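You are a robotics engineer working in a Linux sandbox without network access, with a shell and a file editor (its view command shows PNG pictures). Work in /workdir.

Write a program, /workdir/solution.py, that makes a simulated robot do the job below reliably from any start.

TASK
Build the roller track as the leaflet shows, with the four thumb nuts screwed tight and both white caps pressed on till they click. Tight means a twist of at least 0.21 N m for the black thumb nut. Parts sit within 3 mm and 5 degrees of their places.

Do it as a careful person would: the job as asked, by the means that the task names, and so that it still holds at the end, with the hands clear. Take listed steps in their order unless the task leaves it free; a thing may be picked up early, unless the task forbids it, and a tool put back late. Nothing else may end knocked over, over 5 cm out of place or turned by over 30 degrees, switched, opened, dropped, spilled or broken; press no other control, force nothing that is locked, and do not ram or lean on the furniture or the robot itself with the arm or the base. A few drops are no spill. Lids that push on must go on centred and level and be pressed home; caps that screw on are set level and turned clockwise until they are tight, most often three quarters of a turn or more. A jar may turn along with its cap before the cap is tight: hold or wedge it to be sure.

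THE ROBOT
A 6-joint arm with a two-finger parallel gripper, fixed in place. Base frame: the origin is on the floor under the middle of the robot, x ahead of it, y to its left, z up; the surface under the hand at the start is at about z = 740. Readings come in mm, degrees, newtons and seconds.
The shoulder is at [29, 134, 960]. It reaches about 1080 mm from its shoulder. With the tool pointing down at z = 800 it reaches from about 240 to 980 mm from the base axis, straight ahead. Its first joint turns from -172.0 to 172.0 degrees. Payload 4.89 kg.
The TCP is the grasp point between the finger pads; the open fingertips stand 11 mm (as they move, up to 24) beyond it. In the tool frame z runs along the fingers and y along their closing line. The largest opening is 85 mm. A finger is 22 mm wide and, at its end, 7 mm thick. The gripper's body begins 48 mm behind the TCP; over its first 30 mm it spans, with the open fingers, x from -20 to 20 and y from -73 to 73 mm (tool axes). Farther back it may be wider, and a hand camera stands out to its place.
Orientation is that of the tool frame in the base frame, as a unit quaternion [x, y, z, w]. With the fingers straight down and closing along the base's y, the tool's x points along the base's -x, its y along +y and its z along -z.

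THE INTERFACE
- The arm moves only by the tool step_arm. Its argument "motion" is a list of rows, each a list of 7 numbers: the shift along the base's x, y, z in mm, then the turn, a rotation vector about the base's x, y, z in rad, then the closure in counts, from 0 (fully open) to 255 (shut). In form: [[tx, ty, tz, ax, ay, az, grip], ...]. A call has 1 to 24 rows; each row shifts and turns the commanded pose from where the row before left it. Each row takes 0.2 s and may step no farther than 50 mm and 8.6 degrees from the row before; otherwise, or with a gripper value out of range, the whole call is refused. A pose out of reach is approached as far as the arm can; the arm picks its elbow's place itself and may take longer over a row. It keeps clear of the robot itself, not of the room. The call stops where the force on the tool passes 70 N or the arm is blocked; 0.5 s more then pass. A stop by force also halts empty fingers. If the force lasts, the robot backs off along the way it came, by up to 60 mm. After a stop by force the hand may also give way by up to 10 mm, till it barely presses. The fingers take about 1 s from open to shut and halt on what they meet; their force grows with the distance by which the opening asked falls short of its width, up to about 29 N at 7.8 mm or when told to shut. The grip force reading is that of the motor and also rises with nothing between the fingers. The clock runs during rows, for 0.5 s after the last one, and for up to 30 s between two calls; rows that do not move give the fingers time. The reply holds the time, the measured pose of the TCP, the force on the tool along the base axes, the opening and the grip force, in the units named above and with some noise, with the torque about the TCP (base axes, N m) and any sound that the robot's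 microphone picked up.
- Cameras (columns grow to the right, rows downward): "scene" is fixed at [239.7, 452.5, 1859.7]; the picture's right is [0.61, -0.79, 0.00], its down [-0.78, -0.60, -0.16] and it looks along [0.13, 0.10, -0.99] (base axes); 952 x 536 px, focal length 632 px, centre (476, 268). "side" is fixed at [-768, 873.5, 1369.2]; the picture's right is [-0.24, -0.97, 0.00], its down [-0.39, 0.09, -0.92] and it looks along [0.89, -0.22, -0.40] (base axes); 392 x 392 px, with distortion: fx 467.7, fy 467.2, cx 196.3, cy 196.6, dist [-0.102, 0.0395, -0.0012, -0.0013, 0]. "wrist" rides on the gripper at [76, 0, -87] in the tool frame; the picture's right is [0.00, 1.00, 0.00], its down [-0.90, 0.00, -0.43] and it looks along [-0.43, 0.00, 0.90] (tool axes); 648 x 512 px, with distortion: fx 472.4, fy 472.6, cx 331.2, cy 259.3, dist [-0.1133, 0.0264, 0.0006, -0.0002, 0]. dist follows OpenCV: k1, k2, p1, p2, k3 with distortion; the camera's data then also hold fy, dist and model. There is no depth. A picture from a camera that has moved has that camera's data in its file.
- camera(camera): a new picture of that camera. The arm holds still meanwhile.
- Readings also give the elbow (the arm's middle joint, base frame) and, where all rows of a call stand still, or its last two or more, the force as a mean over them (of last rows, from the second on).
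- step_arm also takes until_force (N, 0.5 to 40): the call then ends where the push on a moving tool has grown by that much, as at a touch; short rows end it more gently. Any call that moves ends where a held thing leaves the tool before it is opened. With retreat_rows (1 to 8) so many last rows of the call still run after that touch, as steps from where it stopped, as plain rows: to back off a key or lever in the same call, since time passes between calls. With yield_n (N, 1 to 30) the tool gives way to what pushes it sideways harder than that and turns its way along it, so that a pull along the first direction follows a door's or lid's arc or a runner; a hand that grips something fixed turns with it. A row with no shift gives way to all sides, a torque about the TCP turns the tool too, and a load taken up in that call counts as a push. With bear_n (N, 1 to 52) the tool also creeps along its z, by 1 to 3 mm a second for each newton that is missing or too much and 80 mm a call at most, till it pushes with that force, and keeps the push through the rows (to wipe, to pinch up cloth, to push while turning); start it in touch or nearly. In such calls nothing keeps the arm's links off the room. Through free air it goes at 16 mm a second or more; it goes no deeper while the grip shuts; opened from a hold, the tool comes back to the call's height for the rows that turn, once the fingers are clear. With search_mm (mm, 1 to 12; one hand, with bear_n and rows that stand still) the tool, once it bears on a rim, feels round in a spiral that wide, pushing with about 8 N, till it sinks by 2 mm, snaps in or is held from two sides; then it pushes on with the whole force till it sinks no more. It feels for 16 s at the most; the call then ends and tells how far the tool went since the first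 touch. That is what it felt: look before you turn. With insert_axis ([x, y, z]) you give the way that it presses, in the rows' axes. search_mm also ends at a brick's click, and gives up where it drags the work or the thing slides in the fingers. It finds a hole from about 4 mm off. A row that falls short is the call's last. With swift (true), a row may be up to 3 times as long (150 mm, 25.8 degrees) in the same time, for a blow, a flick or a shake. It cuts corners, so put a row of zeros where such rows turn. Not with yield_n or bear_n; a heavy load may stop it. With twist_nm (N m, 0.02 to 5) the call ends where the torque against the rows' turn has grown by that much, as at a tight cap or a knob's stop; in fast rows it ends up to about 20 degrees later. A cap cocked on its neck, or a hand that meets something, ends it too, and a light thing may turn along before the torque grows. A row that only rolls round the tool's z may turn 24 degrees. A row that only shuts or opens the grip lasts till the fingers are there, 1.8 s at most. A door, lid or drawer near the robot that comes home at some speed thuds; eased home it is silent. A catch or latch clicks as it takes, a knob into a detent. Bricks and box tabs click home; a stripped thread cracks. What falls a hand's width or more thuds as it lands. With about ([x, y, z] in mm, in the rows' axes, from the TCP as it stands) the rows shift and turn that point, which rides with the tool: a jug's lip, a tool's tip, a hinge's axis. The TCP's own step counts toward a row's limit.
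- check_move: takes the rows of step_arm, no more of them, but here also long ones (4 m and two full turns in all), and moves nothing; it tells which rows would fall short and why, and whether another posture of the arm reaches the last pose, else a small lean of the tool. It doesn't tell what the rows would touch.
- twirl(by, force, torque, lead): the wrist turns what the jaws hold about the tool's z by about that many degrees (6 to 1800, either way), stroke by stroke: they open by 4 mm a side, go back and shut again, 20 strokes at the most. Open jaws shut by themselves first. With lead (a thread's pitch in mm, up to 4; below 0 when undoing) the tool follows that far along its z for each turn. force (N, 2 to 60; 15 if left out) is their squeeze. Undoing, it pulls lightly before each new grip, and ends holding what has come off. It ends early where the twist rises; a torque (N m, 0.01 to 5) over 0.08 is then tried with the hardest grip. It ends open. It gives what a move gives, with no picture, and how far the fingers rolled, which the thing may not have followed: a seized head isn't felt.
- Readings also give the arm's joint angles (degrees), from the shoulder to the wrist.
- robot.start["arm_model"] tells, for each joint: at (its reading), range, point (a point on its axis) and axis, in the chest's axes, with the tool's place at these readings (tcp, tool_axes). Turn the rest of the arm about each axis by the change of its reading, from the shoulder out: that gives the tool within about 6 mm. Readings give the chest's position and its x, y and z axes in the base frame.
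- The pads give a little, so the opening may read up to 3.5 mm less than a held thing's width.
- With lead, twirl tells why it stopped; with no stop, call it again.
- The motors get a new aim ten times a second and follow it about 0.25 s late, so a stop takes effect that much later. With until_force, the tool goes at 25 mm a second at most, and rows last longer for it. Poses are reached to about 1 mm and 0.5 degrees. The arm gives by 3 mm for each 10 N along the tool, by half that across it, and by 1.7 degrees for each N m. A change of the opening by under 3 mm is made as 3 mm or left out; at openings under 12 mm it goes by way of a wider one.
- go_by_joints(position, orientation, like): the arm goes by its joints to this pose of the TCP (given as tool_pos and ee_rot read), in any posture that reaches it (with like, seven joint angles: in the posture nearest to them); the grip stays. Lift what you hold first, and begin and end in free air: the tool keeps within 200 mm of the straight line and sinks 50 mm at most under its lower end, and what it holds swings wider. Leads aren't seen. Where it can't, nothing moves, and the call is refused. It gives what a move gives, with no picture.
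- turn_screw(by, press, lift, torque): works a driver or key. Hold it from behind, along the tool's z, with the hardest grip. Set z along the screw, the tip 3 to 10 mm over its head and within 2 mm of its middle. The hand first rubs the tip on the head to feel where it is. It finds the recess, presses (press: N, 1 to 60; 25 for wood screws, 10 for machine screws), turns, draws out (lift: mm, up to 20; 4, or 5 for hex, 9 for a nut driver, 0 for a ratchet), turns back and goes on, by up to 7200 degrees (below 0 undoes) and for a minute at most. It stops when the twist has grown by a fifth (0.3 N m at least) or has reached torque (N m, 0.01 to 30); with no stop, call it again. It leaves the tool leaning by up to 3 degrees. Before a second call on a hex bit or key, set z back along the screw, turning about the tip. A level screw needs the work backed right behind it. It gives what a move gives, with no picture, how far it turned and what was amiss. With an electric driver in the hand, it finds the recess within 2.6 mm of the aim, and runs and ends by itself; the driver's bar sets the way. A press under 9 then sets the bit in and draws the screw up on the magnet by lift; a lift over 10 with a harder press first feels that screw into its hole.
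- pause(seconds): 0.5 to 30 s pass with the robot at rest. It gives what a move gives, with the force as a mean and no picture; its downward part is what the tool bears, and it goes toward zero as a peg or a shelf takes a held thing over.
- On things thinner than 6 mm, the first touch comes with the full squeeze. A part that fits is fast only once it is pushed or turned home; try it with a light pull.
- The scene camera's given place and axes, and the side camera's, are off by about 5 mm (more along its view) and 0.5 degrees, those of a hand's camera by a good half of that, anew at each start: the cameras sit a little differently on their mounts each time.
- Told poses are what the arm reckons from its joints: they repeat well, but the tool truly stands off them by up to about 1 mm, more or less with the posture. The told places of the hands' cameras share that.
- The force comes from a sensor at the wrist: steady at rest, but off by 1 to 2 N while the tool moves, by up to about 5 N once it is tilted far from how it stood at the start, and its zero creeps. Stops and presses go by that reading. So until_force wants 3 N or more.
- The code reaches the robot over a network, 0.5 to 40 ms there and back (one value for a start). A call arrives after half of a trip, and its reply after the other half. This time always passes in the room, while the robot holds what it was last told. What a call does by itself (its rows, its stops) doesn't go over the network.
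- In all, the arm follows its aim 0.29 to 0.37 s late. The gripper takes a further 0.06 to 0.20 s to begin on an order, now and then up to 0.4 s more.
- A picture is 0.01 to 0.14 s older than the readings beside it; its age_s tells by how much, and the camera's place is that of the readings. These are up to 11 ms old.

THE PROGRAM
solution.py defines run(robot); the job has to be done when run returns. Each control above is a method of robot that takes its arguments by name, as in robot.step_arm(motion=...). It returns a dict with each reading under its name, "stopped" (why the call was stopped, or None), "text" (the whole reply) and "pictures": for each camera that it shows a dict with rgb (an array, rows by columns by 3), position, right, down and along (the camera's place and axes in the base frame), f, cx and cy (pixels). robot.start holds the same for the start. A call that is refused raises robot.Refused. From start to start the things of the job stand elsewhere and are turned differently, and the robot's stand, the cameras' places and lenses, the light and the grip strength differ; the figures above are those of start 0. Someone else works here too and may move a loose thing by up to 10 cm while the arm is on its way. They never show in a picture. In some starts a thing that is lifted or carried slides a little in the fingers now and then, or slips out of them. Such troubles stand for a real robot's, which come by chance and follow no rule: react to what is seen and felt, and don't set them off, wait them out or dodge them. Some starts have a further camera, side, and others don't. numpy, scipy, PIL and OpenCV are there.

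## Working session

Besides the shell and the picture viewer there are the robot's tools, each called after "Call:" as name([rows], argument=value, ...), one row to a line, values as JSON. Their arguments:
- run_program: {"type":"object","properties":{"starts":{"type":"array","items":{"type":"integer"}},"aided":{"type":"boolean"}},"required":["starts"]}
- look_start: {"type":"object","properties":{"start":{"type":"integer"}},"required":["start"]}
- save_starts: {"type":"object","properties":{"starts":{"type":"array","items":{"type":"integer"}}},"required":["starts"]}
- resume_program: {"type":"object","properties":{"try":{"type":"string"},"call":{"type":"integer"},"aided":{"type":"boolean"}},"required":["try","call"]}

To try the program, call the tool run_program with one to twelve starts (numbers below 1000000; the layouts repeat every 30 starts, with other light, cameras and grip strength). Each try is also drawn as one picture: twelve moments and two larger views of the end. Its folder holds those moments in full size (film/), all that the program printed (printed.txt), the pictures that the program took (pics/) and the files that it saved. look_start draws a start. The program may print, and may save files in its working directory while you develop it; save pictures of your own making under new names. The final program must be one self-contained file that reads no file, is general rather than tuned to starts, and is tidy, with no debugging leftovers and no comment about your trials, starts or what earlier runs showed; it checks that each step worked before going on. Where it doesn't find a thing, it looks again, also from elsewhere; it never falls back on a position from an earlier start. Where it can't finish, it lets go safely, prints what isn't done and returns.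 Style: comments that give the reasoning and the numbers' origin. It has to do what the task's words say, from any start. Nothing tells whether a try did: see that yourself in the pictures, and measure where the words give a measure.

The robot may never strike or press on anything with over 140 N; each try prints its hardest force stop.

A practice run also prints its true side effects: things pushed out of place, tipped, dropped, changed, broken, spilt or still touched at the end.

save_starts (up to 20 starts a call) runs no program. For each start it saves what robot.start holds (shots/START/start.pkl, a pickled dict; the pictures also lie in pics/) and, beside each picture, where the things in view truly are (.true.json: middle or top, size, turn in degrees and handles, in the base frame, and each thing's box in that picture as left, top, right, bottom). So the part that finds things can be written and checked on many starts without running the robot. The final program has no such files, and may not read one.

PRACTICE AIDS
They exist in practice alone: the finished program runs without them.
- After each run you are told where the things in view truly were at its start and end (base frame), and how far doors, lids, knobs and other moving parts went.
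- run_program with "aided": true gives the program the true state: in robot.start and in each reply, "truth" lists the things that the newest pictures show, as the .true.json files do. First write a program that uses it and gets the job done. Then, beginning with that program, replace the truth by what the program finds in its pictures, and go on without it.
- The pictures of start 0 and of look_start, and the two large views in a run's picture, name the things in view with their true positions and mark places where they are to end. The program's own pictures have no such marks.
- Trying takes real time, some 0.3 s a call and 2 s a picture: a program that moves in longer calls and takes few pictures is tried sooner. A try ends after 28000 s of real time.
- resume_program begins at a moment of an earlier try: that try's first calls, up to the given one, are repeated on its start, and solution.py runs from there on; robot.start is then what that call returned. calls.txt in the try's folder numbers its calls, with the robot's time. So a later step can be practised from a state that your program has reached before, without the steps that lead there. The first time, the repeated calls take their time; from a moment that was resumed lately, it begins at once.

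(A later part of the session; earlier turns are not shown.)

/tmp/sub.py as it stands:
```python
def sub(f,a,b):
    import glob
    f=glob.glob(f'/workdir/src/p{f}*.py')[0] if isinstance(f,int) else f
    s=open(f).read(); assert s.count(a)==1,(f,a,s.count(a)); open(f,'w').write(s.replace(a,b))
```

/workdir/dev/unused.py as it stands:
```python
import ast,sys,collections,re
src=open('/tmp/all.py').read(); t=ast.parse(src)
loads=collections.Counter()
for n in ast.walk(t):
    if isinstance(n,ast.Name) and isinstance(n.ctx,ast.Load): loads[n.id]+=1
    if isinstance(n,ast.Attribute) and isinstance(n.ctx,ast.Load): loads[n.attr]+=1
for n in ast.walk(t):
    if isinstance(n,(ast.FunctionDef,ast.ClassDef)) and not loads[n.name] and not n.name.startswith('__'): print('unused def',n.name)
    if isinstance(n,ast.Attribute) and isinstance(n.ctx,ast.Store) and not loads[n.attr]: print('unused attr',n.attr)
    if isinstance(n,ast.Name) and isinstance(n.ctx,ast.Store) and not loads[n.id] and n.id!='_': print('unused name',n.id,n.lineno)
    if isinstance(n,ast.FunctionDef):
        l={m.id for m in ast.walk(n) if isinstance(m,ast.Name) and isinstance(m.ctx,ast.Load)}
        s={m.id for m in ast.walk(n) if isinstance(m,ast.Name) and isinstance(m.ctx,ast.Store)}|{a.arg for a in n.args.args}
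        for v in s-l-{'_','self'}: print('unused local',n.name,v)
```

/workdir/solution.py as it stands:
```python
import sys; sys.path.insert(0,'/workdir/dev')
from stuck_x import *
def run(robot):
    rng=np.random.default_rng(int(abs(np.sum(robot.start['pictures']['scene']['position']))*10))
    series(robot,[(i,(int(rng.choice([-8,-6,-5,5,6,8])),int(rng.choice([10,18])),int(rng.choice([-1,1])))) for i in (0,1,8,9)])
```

Call:
run_program(starts=[9,1,11,39,31,36], aided=true)

```text
start 9: the program ran to its end; ended at 634 s after 257 calls; force stops 0; side effects: none; picture: runs/047_start9/film.png
truly, at the start (base frame, mm): notched rail middle [483.0, 723.0, 764.0], turned -135.0 degrees; guide bar middle [342.0, 874.0, 760.0], turned -135.0 degrees; notched rail middle [444.0, 762.0, 764.0], turned 45.0 degrees; guide bar middle [442.0, 852.0, 760.0], turned 39.0 degrees; track roller middle [757.0, 255.0, 766.0], turned 45.0 degrees; track roller middle [796.0, 294.0, 766.0], turned 45.0 degrees; track roller middle [835.0, 333.0, 766.0], turned 45.0 degrees; track roller middle [874.0, 372.0, 766.0], turned 45.0 degrees; track roller middle [913.0, 411.0, 766.0], turned 45.0 degrees; track roller middle [952.0, 450.0, 766.0], turned 45.0 degrees; end stop middle [653.0, 426.0, 775.0], turned 45.0 degrees; black thumb nut middle [482.0, 587.0, 760.0], turned 87.0 degrees; black thumb nut middle [494.0, 453.0, 755.0], turned 137.0 degrees; black thumb nut middle [518.0, 434.0, 753.0], turned 138.0 degrees; black thumb nut middle [565.0, 513.0, 760.0], turned -1.0 degrees; pin cap middle [586.0, 436.0, 760.0], turned 50.0 degrees
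truly, at the end (base frame, mm): notched rail middle [737.0, 667.0, 778.0], turned -45.0 degrees; guide bar middle [738.0, 667.0, 798.0], turned 135.0 degrees; notched rail middle [618.0, 547.0, 778.0], turned 135.0 degrees; guide bar middle [617.0, 547.0, 798.0], turned -45.0 degrees; track roller middle [757.0, 255.0, 766.0], turned 45.0 degrees; track roller middle [796.0, 294.0, 766.0], turned 45.0 degrees; track roller middle [835.0, 333.0, 766.0], turned 45.0 degrees; track roller middle [874.0, 372.0, 766.0], turned 45.0 degrees; track roller middle [913.0, 411.0, 766.0], turned 45.0 degrees; track roller middle [952.0, 450.0, 766.0], turned 45.0 degrees; end stop middle [653.0, 426.0, 775.0], turned 45.0 degrees; black thumb nut middle [482.0, 587.0, 760.0], turned 87.0 degrees; black thumb nut middle [494.0, 453.0, 755.0], turned 137.0 degrees; black thumb nut middle [518.0, 434.0, 753.0], turned 138.0 degrees; black thumb nut middle [565.0, 513.0, 760.0], turned -1.0 degrees; pin cap middle [586.0, 436.0, 760.0], turned 50.0 degrees
-- far rail (-5, 10, -1)
-- near rail (-6, 18, -1)
-- far guide bar (5, 10, 1)
-- near guide bar (-6, 10, 1)
near guide bar: the guide bar did not find the posts

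start 1: the program ran to its end; ended at 587 s after 240 calls; force stops 0; side effects: none; picture: runs/047_start1/film.png
truly, at the start (base frame, mm): notched rail middle [448.0, 759.0, 764.0], turned -135.0 degrees; guide bar middle [373.0, 840.0, 760.0], turned 45.0 degrees; notched rail middle [443.0, 836.0, 764.0], turned -139.0 degrees; guide bar middle [254.0, 906.0, 756.0], turned -117.0 degrees; track roller middle [722.0, 291.0, 766.0], turned 45.0 degrees; track roller middle [761.0, 330.0, 766.0], turned 45.0 degrees; track roller middle [800.0, 368.0, 766.0], turned 45.0 degrees; track roller middle [839.0, 407.0, 766.0], turned 45.0 degrees; track roller middle [878.0, 446.0, 766.0], turned 45.0 degrees; track roller middle [916.0, 485.0, 766.0], turned 45.0 degrees; end stop middle [617.0, 462.0, 775.0], turned 45.0 degrees; black thumb nut middle [354.0, 599.0, 753.0], turned -76.0 degrees; black thumb nut middle [463.0, 623.0, 760.0], turned 96.0 degrees; black thumb nut middle [459.0, 528.0, 760.0], turned 13.0 degrees; black thumb nut middle [531.0, 487.0, 760.0], turned 120.0 degrees; pin cap middle [619.0, 389.0, 760.0], turned 32.0 degrees
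truly, at the end (base frame, mm): notched rail middle [702.0, 703.0, 778.0], turned -45.0 degrees; guide bar middle [703.0, 703.0, 798.0], turned -45.0 degrees; notched rail middle [582.0, 583.0, 778.0], turned 135.0 degrees; guide bar middle [582.0, 583.0, 798.0], turned 135.0 degrees; track roller middle [722.0, 291.0, 766.0], turned 45.0 degrees; track roller middle [761.0, 330.0, 766.0], turned 45.0 degrees; track roller middle [800.0, 369.0, 766.0], turned 45.0 degrees; track roller middle [839.0, 407.0, 766.0], turned 45.0 degrees; track roller middle [878.0, 446.0, 766.0], turned 45.0 degrees; track roller middle [917.0, 485.0, 766.0], turned 45.0 degrees; end stop middle [617.0, 462.0, 775.0], turned 45.0 degrees; black thumb nut middle [354.0, 599.0, 753.0], turned -77.0 degrees; black thumb nut middle [463.0, 623.0, 760.0], turned 96.0 degrees; black thumb nut middle [459.0, 528.0, 760.0], turned 13.0 degrees; black thumb nut middle [531.0, 487.0, 760.0], turned 120.0 degrees; pin cap middle [620.0, 389.0, 760.0], turned 32.0 degrees
-- far rail (5, 18, 1)
-- near rail (-6, 18, -1)
-- far guide bar (-6, 18, 1)
-- near guide bar (6, 10, 1)

start 11: the program ran to its end; ended at 618 s after 256 calls; force stops 0; side effects: none; picture: runs/047_start11/film.png
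truly, at the start (base frame, mm): notched rail middle [377.0, 759.0, 764.0], turned -135.0 degrees; guide bar middle [303.0, 840.0, 760.0], turned 45.0 degrees; notched rail middle [338.0, 798.0, 764.0], turned 45.0 degrees; guide bar middle [285.0, 962.0, 760.0], turned 23.0 degrees; track roller middle [651.0, 291.0, 766.0], turned 45.0 degrees; track roller middle [690.0, 330.0, 766.0], turned 45.0 degrees; track roller middle [729.0, 368.0, 766.0], turned 45.0 degrees; track roller middle [768.0, 407.0, 766.0], turned 45.0 degrees; track roller middle [807.0, 446.0, 766.0], turned 45.0 degrees; track roller middle [846.0, 485.0, 766.0], turned 45.0 degrees; end stop middle [518.0, 395.0, 775.0], turned 124.0 degrees; black thumb nut middle [425.0, 479.0, 760.0], turned -112.0 degrees; black thumb nut middle [405.0, 562.0, 760.0], turned 74.0 degrees; black thumb nut middle [288.0, 594.0, 754.0], turned 180.0 degrees; black thumb nut middle [580.0, 387.0, 760.0], turned 134.0 degrees; pin cap middle [504.0, 438.0, 760.0], turned -131.0 degrees
truly, at the end (base frame, mm): notched rail middle [632.0, 701.0, 778.0], turned -45.0 degrees; guide bar middle [632.0, 702.0, 798.0], turned -45.0 degrees; notched rail middle [511.0, 582.0, 778.0], turned 135.0 degrees; guide bar middle [512.0, 581.0, 798.0], turned -45.0 degrees; track roller middle [651.0, 291.0, 766.0], turned 45.0 degrees; track roller middle [690.0, 330.0, 766.0], turned 45.0 degrees; track roller middle [729.0, 368.0, 766.0], turned 45.0 degrees; track roller middle [768.0, 407.0, 766.0], turned 45.0 degrees; track roller middle [807.0, 446.0, 766.0], turned 45.0 degrees; track roller middle [846.0, 485.0, 766.0], turned 45.0 degrees; end stop middle [518.0, 395.0, 775.0], turned 125.0 degrees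; black thumb nut middle [425.0, 479.0, 760.0], turned -112.0 degrees; black thumb nut middle [405.0, 562.0, 760.0], turned 74.0 degrees; black thumb nut middle [288.0, 595.0, 754.0], turned -178.0 degrees; black thumb nut middle [580.0, 387.0, 760.0], turned 134.0 degrees; pin cap middle [504.0, 438.0, 760.0], turned -131.0 degrees
-- far rail (-5, 18, -1)
-- near rail (-6, 10, -1)
-- far guide bar (8, 10, -1)
-- near guide bar (5, 10, 1)
near guide bar: the guide bar did not find the posts

start 39: the program ran to its end; ended at 823 s after 380 calls; force stops 0; side effects: none; picture: runs/047_start39/film.png
truly, at the start (base frame, mm): notched rail middle [483.0, 723.0, 764.0], turned -135.0 degrees; guide bar middle [342.0, 874.0, 760.0], turned -135.0 degrees; notched rail middle [444.0, 762.0, 764.0], turned 45.0 degrees; guide bar middle [442.0, 852.0, 760.0], turned 39.0 degrees; track roller middle [757.0, 255.0, 766.0], turned 45.0 degrees; track roller middle [796.0, 294.0, 766.0], turned 45.0 degrees; track roller middle [835.0, 333.0, 766.0], turned 45.0 degrees; track roller middle [874.0, 372.0, 766.0], turned 45.0 degrees; track roller middle [913.0, 411.0, 766.0], turned 45.0 degrees; track roller middle [952.0, 450.0, 766.0], turned 45.0 degrees; end stop middle [653.0, 426.0, 775.0], turned 45.0 degrees; black thumb nut middle [482.0, 587.0, 760.0], turned 87.0 degrees; black thumb nut middle [494.0, 453.0, 755.0], turned 137.0 degrees; black thumb nut middle [518.0, 434.0, 753.0], turned 138.0 degrees; black thumb nut middle [565.0, 513.0, 760.0], turned -1.0 degrees; pin cap middle [586.0, 436.0, 760.0], turned 50.0 degrees
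truly, at the end (base frame, mm): notched rail middle [737.0, 667.0, 778.0], turned -45.0 degrees; guide bar middle [738.0, 667.0, 798.0], turned 135.0 degrees; notched rail middle [618.0, 547.0, 778.0], turned 135.0 degrees; guide bar middle [618.0, 547.0, 798.0], turned -45.0 degrees; track roller middle [757.0, 255.0, 766.0], turned 45.0 degrees; track roller middle [796.0, 294.0, 766.0], turned 45.0 degrees; track roller middle [835.0, 333.0, 766.0], turned 45.0 degrees; track roller middle [874.0, 372.0, 766.0], turned 45.0 degrees; track roller middle [913.0, 411.0, 766.0], turned 45.0 degrees; track roller middle [952.0, 450.0, 766.0], turned 45.0 degrees; end stop middle [653.0, 426.0, 775.0], turned 45.0 degrees; black thumb nut middle [482.0, 587.0, 760.0], turned 87.0 degrees; black thumb nut middle [494.0, 453.0, 755.0], turned 137.0 degrees; black thumb nut middle [518.0, 434.0, 753.0], turned 138.0 degrees; black thumb nut middle [565.0, 513.0, 760.0], turned -1.0 degrees; pin cap middle [586.0, 436.0, 760.0], turned 50.0 degrees
-- far rail (8, 18, 1)
far rail: the rail did not find the posts
-- near rail (-5, 10, 1)
-- far guide bar (8, 10, 1)
far guide bar: the guide bar did not find the posts
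-- near guide bar (-6, 10, -1)

start 31: the program ran to its end; ended at 754 s after 331 calls; force stops 0; side effects: none; picture: runs/047_start31/film.png
truly, at the start (base frame, mm): notched rail middle [448.0, 759.0, 764.0], turned -135.0 degrees; guide bar middle [373.0, 840.0, 760.0], turned 45.0 degrees; notched rail middle [443.0, 836.0, 764.0], turned -139.0 degrees; guide bar middle [254.0, 906.0, 756.0], turned -117.0 degrees; track roller middle [722.0, 291.0, 766.0], turned 45.0 degrees; track roller middle [761.0, 330.0, 766.0], turned 45.0 degrees; track roller middle [800.0, 368.0, 766.0], turned 45.0 degrees; track roller middle [839.0, 407.0, 766.0], turned 45.0 degrees; track roller middle [878.0, 446.0, 766.0], turned 45.0 degrees; track roller middle [916.0, 485.0, 766.0], turned 45.0 degrees; end stop middle [617.0, 462.0, 775.0], turned 45.0 degrees; black thumb nut middle [354.0, 599.0, 753.0], turned -76.0 degrees; black thumb nut middle [463.0, 623.0, 760.0], turned 96.0 degrees; black thumb nut middle [459.0, 528.0, 760.0], turned 13.0 degrees; black thumb nut middle [531.0, 487.0, 760.0], turned 120.0 degrees; pin cap middle [619.0, 389.0, 760.0], turned 32.0 degrees
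truly, at the end (base frame, mm): notched rail middle [702.0, 702.0, 778.0], turned -45.0 degrees; guide bar middle [702.0, 703.0, 798.0], turned -45.0 degrees; notched rail middle [581.0, 582.0, 778.0], turned 135.0 degrees; guide bar middle [582.0, 583.0, 798.0], turned 135.0 degrees; track roller middle [722.0, 291.0, 766.0], turned 45.0 degrees; track roller middle [761.0, 330.0, 766.0], turned 45.0 degrees; track roller middle [800.0, 368.0, 766.0], turned 45.0 degrees; track roller middle [839.0, 407.0, 766.0], turned 45.0 degrees; track roller middle [878.0, 446.0, 766.0], turned 45.0 degrees; track roller middle [916.0, 485.0, 766.0], turned 45.0 degrees; end stop middle [617.0, 462.0, 775.0], turned 45.0 degrees; black thumb nut middle [354.0, 599.0, 753.0], turned -77.0 degrees; black thumb nut middle [463.0, 623.0, 760.0], turned 96.0 degrees; black thumb nut middle [459.0, 528.0, 760.0], turned 13.0 degrees; black thumb nut middle [531.0, 487.0, 760.0], turned 120.0 degrees; pin cap middle [619.0, 389.0, 760.0], turned 32.0 degrees
-- far rail (8, 10, 1)
far rail: the rail did not find the posts
-- near rail (-8, 10, 1)
-- far guide bar (5, 10, 1)
-- near guide bar (8, 18, 1)
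near guide bar: the part has slipped out of the fingers

start 36: the program ran to its end; ended at 895 s after 397 calls; force stops 0; side effects: none; picture: runs/047_start36/film.png
truly, at the start (base frame, mm): notched rail middle [412.0, 794.0, 764.0], turned -135.0 degrees; guide bar middle [332.0, 861.0, 760.0], turned -140.0 degrees; notched rail middle [373.0, 833.0, 764.0], turned 45.0 degrees; guide bar middle [278.0, 983.0, 748.0], turned 45.0 degrees; track roller middle [687.0, 326.0, 766.0], turned 45.0 degrees; track roller middle [726.0, 365.0, 766.0], turned 45.0 degrees; track roller middle [764.0, 404.0, 766.0], turned 45.0 degrees; track roller middle [803.0, 443.0, 766.0], turned 45.0 degrees; track roller middle [842.0, 482.0, 766.0], turned 45.0 degrees; track roller middle [881.0, 520.0, 766.0], turned 45.0 degrees; end stop middle [582.0, 497.0, 775.0], turned 45.0 degrees; black thumb nut middle [433.0, 585.0, 760.0], turned -114.0 degrees; black thumb nut middle [487.0, 483.0, 760.0], turned -151.0 degrees; black thumb nut middle [556.0, 451.0, 760.0], turned -37.0 degrees; black thumb nut middle [349.0, 653.0, 760.0], turned 166.0 degrees; pin cap middle [433.0, 663.0, 760.0], turned 158.0 degrees
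truly, at the end (base frame, mm): notched rail middle [667.0, 737.0, 778.0], turned -45.0 degrees; guide bar middle [667.0, 738.0, 798.0], turned 135.0 degrees; notched rail middle [547.0, 618.0, 778.0], turned 135.0 degrees; guide bar middle [547.0, 618.0, 798.0], turned -45.0 degrees; track roller middle [687.0, 326.0, 766.0], turned 45.0 degrees; track roller middle [726.0, 365.0, 766.0], turned 45.0 degrees; track roller middle [764.0, 404.0, 766.0], turned 45.0 degrees; track roller middle [803.0, 443.0, 766.0], turned 45.0 degrees; track roller middle [842.0, 482.0, 766.0], turned 45.0 degrees; track roller middle [881.0, 520.0, 766.0], turned 45.0 degrees; end stop middle [582.0, 497.0, 775.0], turned 45.0 degrees; black thumb nut middle [433.0, 585.0, 760.0], turned -114.0 degrees; black thumb nut middle [487.0, 483.0, 760.0], turned -151.0 degrees; black thumb nut middle [556.0, 451.0, 760.0], turned -37.0 degrees; black thumb nut middle [349.0, 653.0, 760.0], turned 166.0 degrees; pin cap middle [433.0, 663.0, 760.0], turned 158.0 degrees
-- far rail (6, 10, 1)
far rail: the rail did not find the posts
-- near rail (-8, 18, 1)
-- far guide bar (6, 18, -1)
far guide bar: the guide bar did not find the posts
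-- near guide bar (-5, 10, -1)
```

```bash
cd /workdir && cat > /tmp/e51.py <<'EOF'
import sys; sys.path.insert(0,'/tmp')
from sub import sub
sub(6,'# a block that binds on a post often comes at the second pull','# the first pull may only loosen a block that binds on a post')
EOF
python /tmp/e51.py; ./build final && cp solution.py /tmp/all.py && python dev/unused.py; cp solution.py /tmp/final_048.py; cat src/p3*.py; grep -n "open(\|pickle\|truth\|imwrite" solution.py
```

```text
1661 solution.py
unused def run

# ---------------------------------------------------------------------------------------------
# Pictures
# ---------------------------------------------------------------------------------------------

class View:
    """A picture with its camera. For the wrist camera, opening tells what the fingers hide and
    mount how the camera really sits against its told place."""

    def __init__(self, picture, opening=None, mount=Pose()):
        self.rgb = picture["rgb"].astype(np.float32)
        u, _, vt = np.linalg.svd(np.column_stack([picture[k] for k in ("right", "down", "along")]))
        self.told = Pose(picture["position"], u @ vt)
        self.tool = self.told @ CAMERA.inv()
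        self.f = np.array([picture["f"], picture.get("fy", picture["f"])])
        self.c = np.array([picture["cx"], picture["cy"]])
        self.dist = np.array(picture.get("dist", np.zeros(5)), float)
        self.opening = opening
        self.maps = {}
        self.set_mount(mount)

    def set_mount(self, mount, margin=4):
        self.pose = self.told @ mount
        self.free = np.zeros(self.rgb.shape[:2], np.uint8)
        self.free[3:-3, 3:-3] = 1
        if self.opening is not None:
            self.hide([self.tool(hull) for hull in finger_hulls(self.opening)], margin)

    def hide(self, hulls, margin):
        for hull in hulls:
            outline = cv2.convexHull(self.project(hull).astype(np.int32))
            cv2.fillConvexPoly(self.free, outline, 0)
            cv2.polylines(self.free, [outline], True, 0, 2 * margin)

    def flat(self, points, pose=None):
        pose = pose or self.pose
        d = (points - pose.p) @ pose.R
        return d[..., :2] / np.maximum(d[..., 2:], 1.0)

    def project(self, points, pose=None):
        flat = self.flat(points, pose)
        x, y = flat[..., 0], flat[..., 1]
        k1, k2, p1, p2, k3 = self.dist
        r2 = np.minimum(x * x + y * y, 1.2)     # beyond the corners the lens model folds back
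        g = 1 + r2 * (k1 + r2 * (k2 + r2 * k3))
        bent = [x * g + p2 * r2 + 2 * x * (p1 * y + p2 * x), y * g + p1 * r2 + 2 * y * (p1 * y + p2 * x)]
        return np.clip(np.stack(bent, -1) * self.f + self.c, -2e4, 2e4)

    def likeness(self, colour):
        """0 to 1 for each pixel. Ratios of the channels don't mind shadows; the mat, whose green
        is known, takes out the camera's cast and exposure."""
        if colour not in self.maps:
            log = np.log(cv2.GaussianBlur(self.rgb, (0, 0), 1.0) + 4)
            light = log[..., 1]
            a, b = light - log[..., 0], log[..., 2] - light
            mat = (a > 0.3) & (b < 0) & (b > -0.45)
            if mat.mean() > 0.02:
                a, b = a - np.median(a[mat]) + 0.55, b - np.median(b[mat]) - 0.15
            light = light - (np.median(light[mat]) if mat.mean() > 0.02 else np.log(75))
            grey = ramp(np.hypot(a - 0.09, b - 0.07), 0.32, 0.18)
            self.maps = {"green": ramp(a - b, 0.3, 0.6) * ramp(a, 0.1, 0.3), "blue": ramp(b, 0.3, 0.55),
                         "yellow": ramp(-b, 0.55, 0.95), "red": ramp(-a, 0.35, 0.85),
                         "black": grey * ramp(light, 0.3, 0), "white": grey * ramp(light, -0.1, 0.35),
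                         "steel": grey * ramp(light, -0.5, -0.1), "grey": grey, "dark": -light}
            self.maps = {name: image.astype(np.float32) for name, image in self.maps.items()}
        return self.maps[colour]


def sample(image, pixels):
    pixels = pixels.astype(np.float32)
    return cv2.remap(image, pixels[..., 0], pixels[..., 1], cv2.INTER_LINEAR)


def along_line(view, pose, corners, spacing=3):
    """Points about every `spacing` px round a closed line, with their pixels and outward normals."""
    ahead = np.roll(corners, -1, 0) - corners
    px = view.project(pose(corners))
    ends = np.concatenate([[0], np.cumsum(np.linalg.norm(np.roll(px, -1, 0) - px, axis=1) + 1e-9)])
    n = int(np.clip(ends[-1] / spacing, 12, 500))
    s = (np.arange(n) + 0.5) * ends[-1] / n
    i = np.searchsorted(ends, s) - 1
    points = corners[i] + ahead[i] * ((s - ends[i]) / (ends[i + 1] - ends[i]))[:, None]
    pixels = view.project(pose(points))
    tangents = unit(view.project(pose(points + 0.1 * unit(ahead[i]))) - pixels)
    sense = 1 if cv2.contourArea(view.flat(pose(corners)).astype(np.float32), oriented=True) > 0 else -1
    return points, pixels, tangents[:, ::-1] * [sense, -sense]


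def find_edges(view, image, pixels, normals, reach, least):
    """The strongest step within reach across each normal, to a fraction of a pixel. In a colour
    picture any step counts, in a likeness only a fall. Also tells which points could be seen and
    which had a step of at least `least`."""
    steps = np.arange(-reach - 1.5, reach + 1.6, 0.5)
    lines = pixels[:, None] + steps[None, :, None] * normals[:, None]
    sideways = (normals[:, ::-1] * [1, -1])[:, None]
    profile = sum(sample(image, lines + k * sideways) for k in (-1.2, 0, 1.2)) / 3
    slope = profile[:, :-4] - profile[:, 4:]
    slope = np.linalg.norm(slope, axis=-1) if slope.ndim == 3 else slope
    at = steps[2:-2]
    k = np.argmax(slope[:, 1:-1] * (1 - 0.3 * (at[1:-1] / reach) ** 2), 1) + 1
    a, b, c = (slope[np.arange(len(k)), k + d] for d in (-1, 0, 1))
    offset = at[k] + 0.5 * np.clip(0.5 * (c - a) / np.maximum(2 * b - a - c, 1e-6), -1, 1)
    found = pixels + offset[:, None] * normals
    seen = (sample(view.free, np.stack([pixels, found], 1)) > 0).all(1)
    return found, seen, seen & (b > least) & (b >= 0.97 * np.maximum(a, c))


def solve(residuals, spread, scale, so_far=0):
    """The step that best clears the residuals, with Cauchy weights against false edges. spread is
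    how far each unknown is expected to go in all, so_far how far it has gone."""
    n = len(spread)
    hold = np.diag(1 / np.asarray(spread, float) ** 2)
    x = np.zeros(n)
    r = residuals(x)
    J = np.column_stack([(residuals(1e-3 * e) - r) / 1e-3 for e in np.eye(n)])
    for _ in range(6):
        e = r + J @ x
        w = 1 / (1 + (e / scale) ** 2)
        x = x - np.linalg.solve(J.T @ (J * w[:, None]) + hold, J.T @ (w * e) + hold @ (x + so_far))
    return x


def visible_lines(view, kind, pose):
    """(sort, points, pixels, normals) for each line of a part that this view should show."""
    outlines = [hull[cv2.convexHull(view.flat(pose(hull)).astype(np.float32), returnPoints=False)[:, 0]]
                for hull in kind.hulls]
    for corners in outlines:
        points, pixels, normals = along_line(view, pose, corners)
        outer = np.ones(len(points), bool)
        for other in outlines:
            if other is not corners:
                shape = view.project(pose(other)).astype(np.float32)
                outer &= [cv2.pointPolygonTest(shape, tuple(p), False) < 0 for p in pixels]
        if outer.any():
            yield "outline", points[outer], pixels[outer], normals[outer]
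    eye = pose.inv()(view.pose.p)
    for sort, lines in (("crease", kind.creases), ("hole", kind.holes)):
        for corners, normal in lines:
            if unit(eye - corners.mean(0)) @ normal > 0.3:
                yield sort, *along_line(view, pose, corners, 1.5 if sort == "hole" else 3)


def match_lines(view, kind, pose, reach):
    """Where the part's lines really are. From afar only the part's colour and the dark of its
    holes tell its edges from others; close up the plain picture is sharper."""
    for sort, points, pixels, normals in visible_lines(view, kind, pose):
        if sort == "hole":
            edges = find_edges(view, view.likeness("dark"), pixels, normals, min(reach, 6), 0.08)
        elif reach <= 3:
            edges = find_edges(view, view.rgb, pixels, normals, reach, 7)
        elif sort == "outline":
            edges = find_edges(view, view.likeness(kind.colour), pixels, normals, reach, 0.12)
        else:
            continue
        yield sort, points, pixels, normals, *edges


FREE, FLAT = (20, 20, 20, 30, 30, 30), (20, 20, 0.01, 0.01, 0.01, 5)
WIDE, NARROW = (24, 12, 6, 4, 3, 2, 2), (5, 3, 3, 2, 2)


def fit(kind, pose, views, spread=FREE, reaches=WIDE):
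    """Draws a part's pose onto its edges in the views, looking for them within so many px each time.
    spread: see solve; along and about the part's axes."""
    if kind.axis is not None:           # a spin about its own axis doesn't show
        spread = np.where(np.r_[0, 0, 0, kind.axis], 0.01, spread)
    moved = np.zeros(6)
    for reach in reaches:
        matches = []
        for view in views:
            lines = [(points[good], found[good], normals[good])
                     for _, points, _, normals, found, _, good in match_lines(view, kind, pose, reach)]
            if lines:
                matches.append((view, *map(np.vstack, zip(*lines))))
        if not matches:
            break

        def residuals(x):
            there = pose.nudged(x)
            return np.concatenate([((view.project(there(points)) - found) * normals).sum(1)
                                   for view, points, found, normals in matches])

        step = solve(residuals, spread, max(0.5, reach / 4), moved)
        pose, moved = pose.nudged(step), moved + step
    return pose


def judge(kind, pose, views):
    """How well the views bear a pose out, as (evidence, agreement). The evidence ranks poses: each
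    point of a line adds to it if an edge is there and takes from it if not, so a pose gains nothing
    by hiding holes and notches. The agreement, from 0 to 1, tells a part from a look-alike."""
    hits = {"colour": [], "outline": [], "crease": [], "hole": []}
    for view in views:
        for sort, points, pixels, normals, found, seen, good in match_lines(view, kind, pose, 3):
            hits[sort].extend((good * np.exp(-((found - pixels) ** 2).sum(1) / 3))[seen])
            if sort == "outline":
                inside = view.project(pose(points * kind.core)) if kind.core else pixels - 3 * normals
                hits["colour"].extend(sample(view.likeness(kind.colour), inside[None])[0][seen])
    if len(hits["outline"]) < 20:
        return -np.inf, 0.0
    evidence = sum(np.sum(hits[sort]) - 0.4 * len(hits[sort]) for sort in ("outline", "crease", "hole"))
    return evidence, np.sqrt(np.mean(hits["colour"]) * np.mean(hits["outline"] + hits["hole"]))


def likeliest(kind, poses, views):
    """The agreement and the pose of the one with the most evidence."""
    (_, agreement), pose = max(((judge(kind, pose, views), pose) for pose in poses), key=lambda result: result[0])
    return agreement, pose


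def measure(kind, guesses, views):
    """The best fit from any of the guesses, with its agreement. Shaded sides can draw a free fit
    askew, so each guess is also fitted without letting it tip at first."""
    poses = [fit(kind, guess, views) for guess in guesses]
    for guess in guesses:
        untipped = fit(kind, guess, views, np.r_[FREE[:3], np.where(np.abs(guess.R[2]) > 0.9, 30, 0.01)])
        poses.append(fit(kind, untipped, views, FREE, NARROW))
    return likeliest(kind, poses, views)
```

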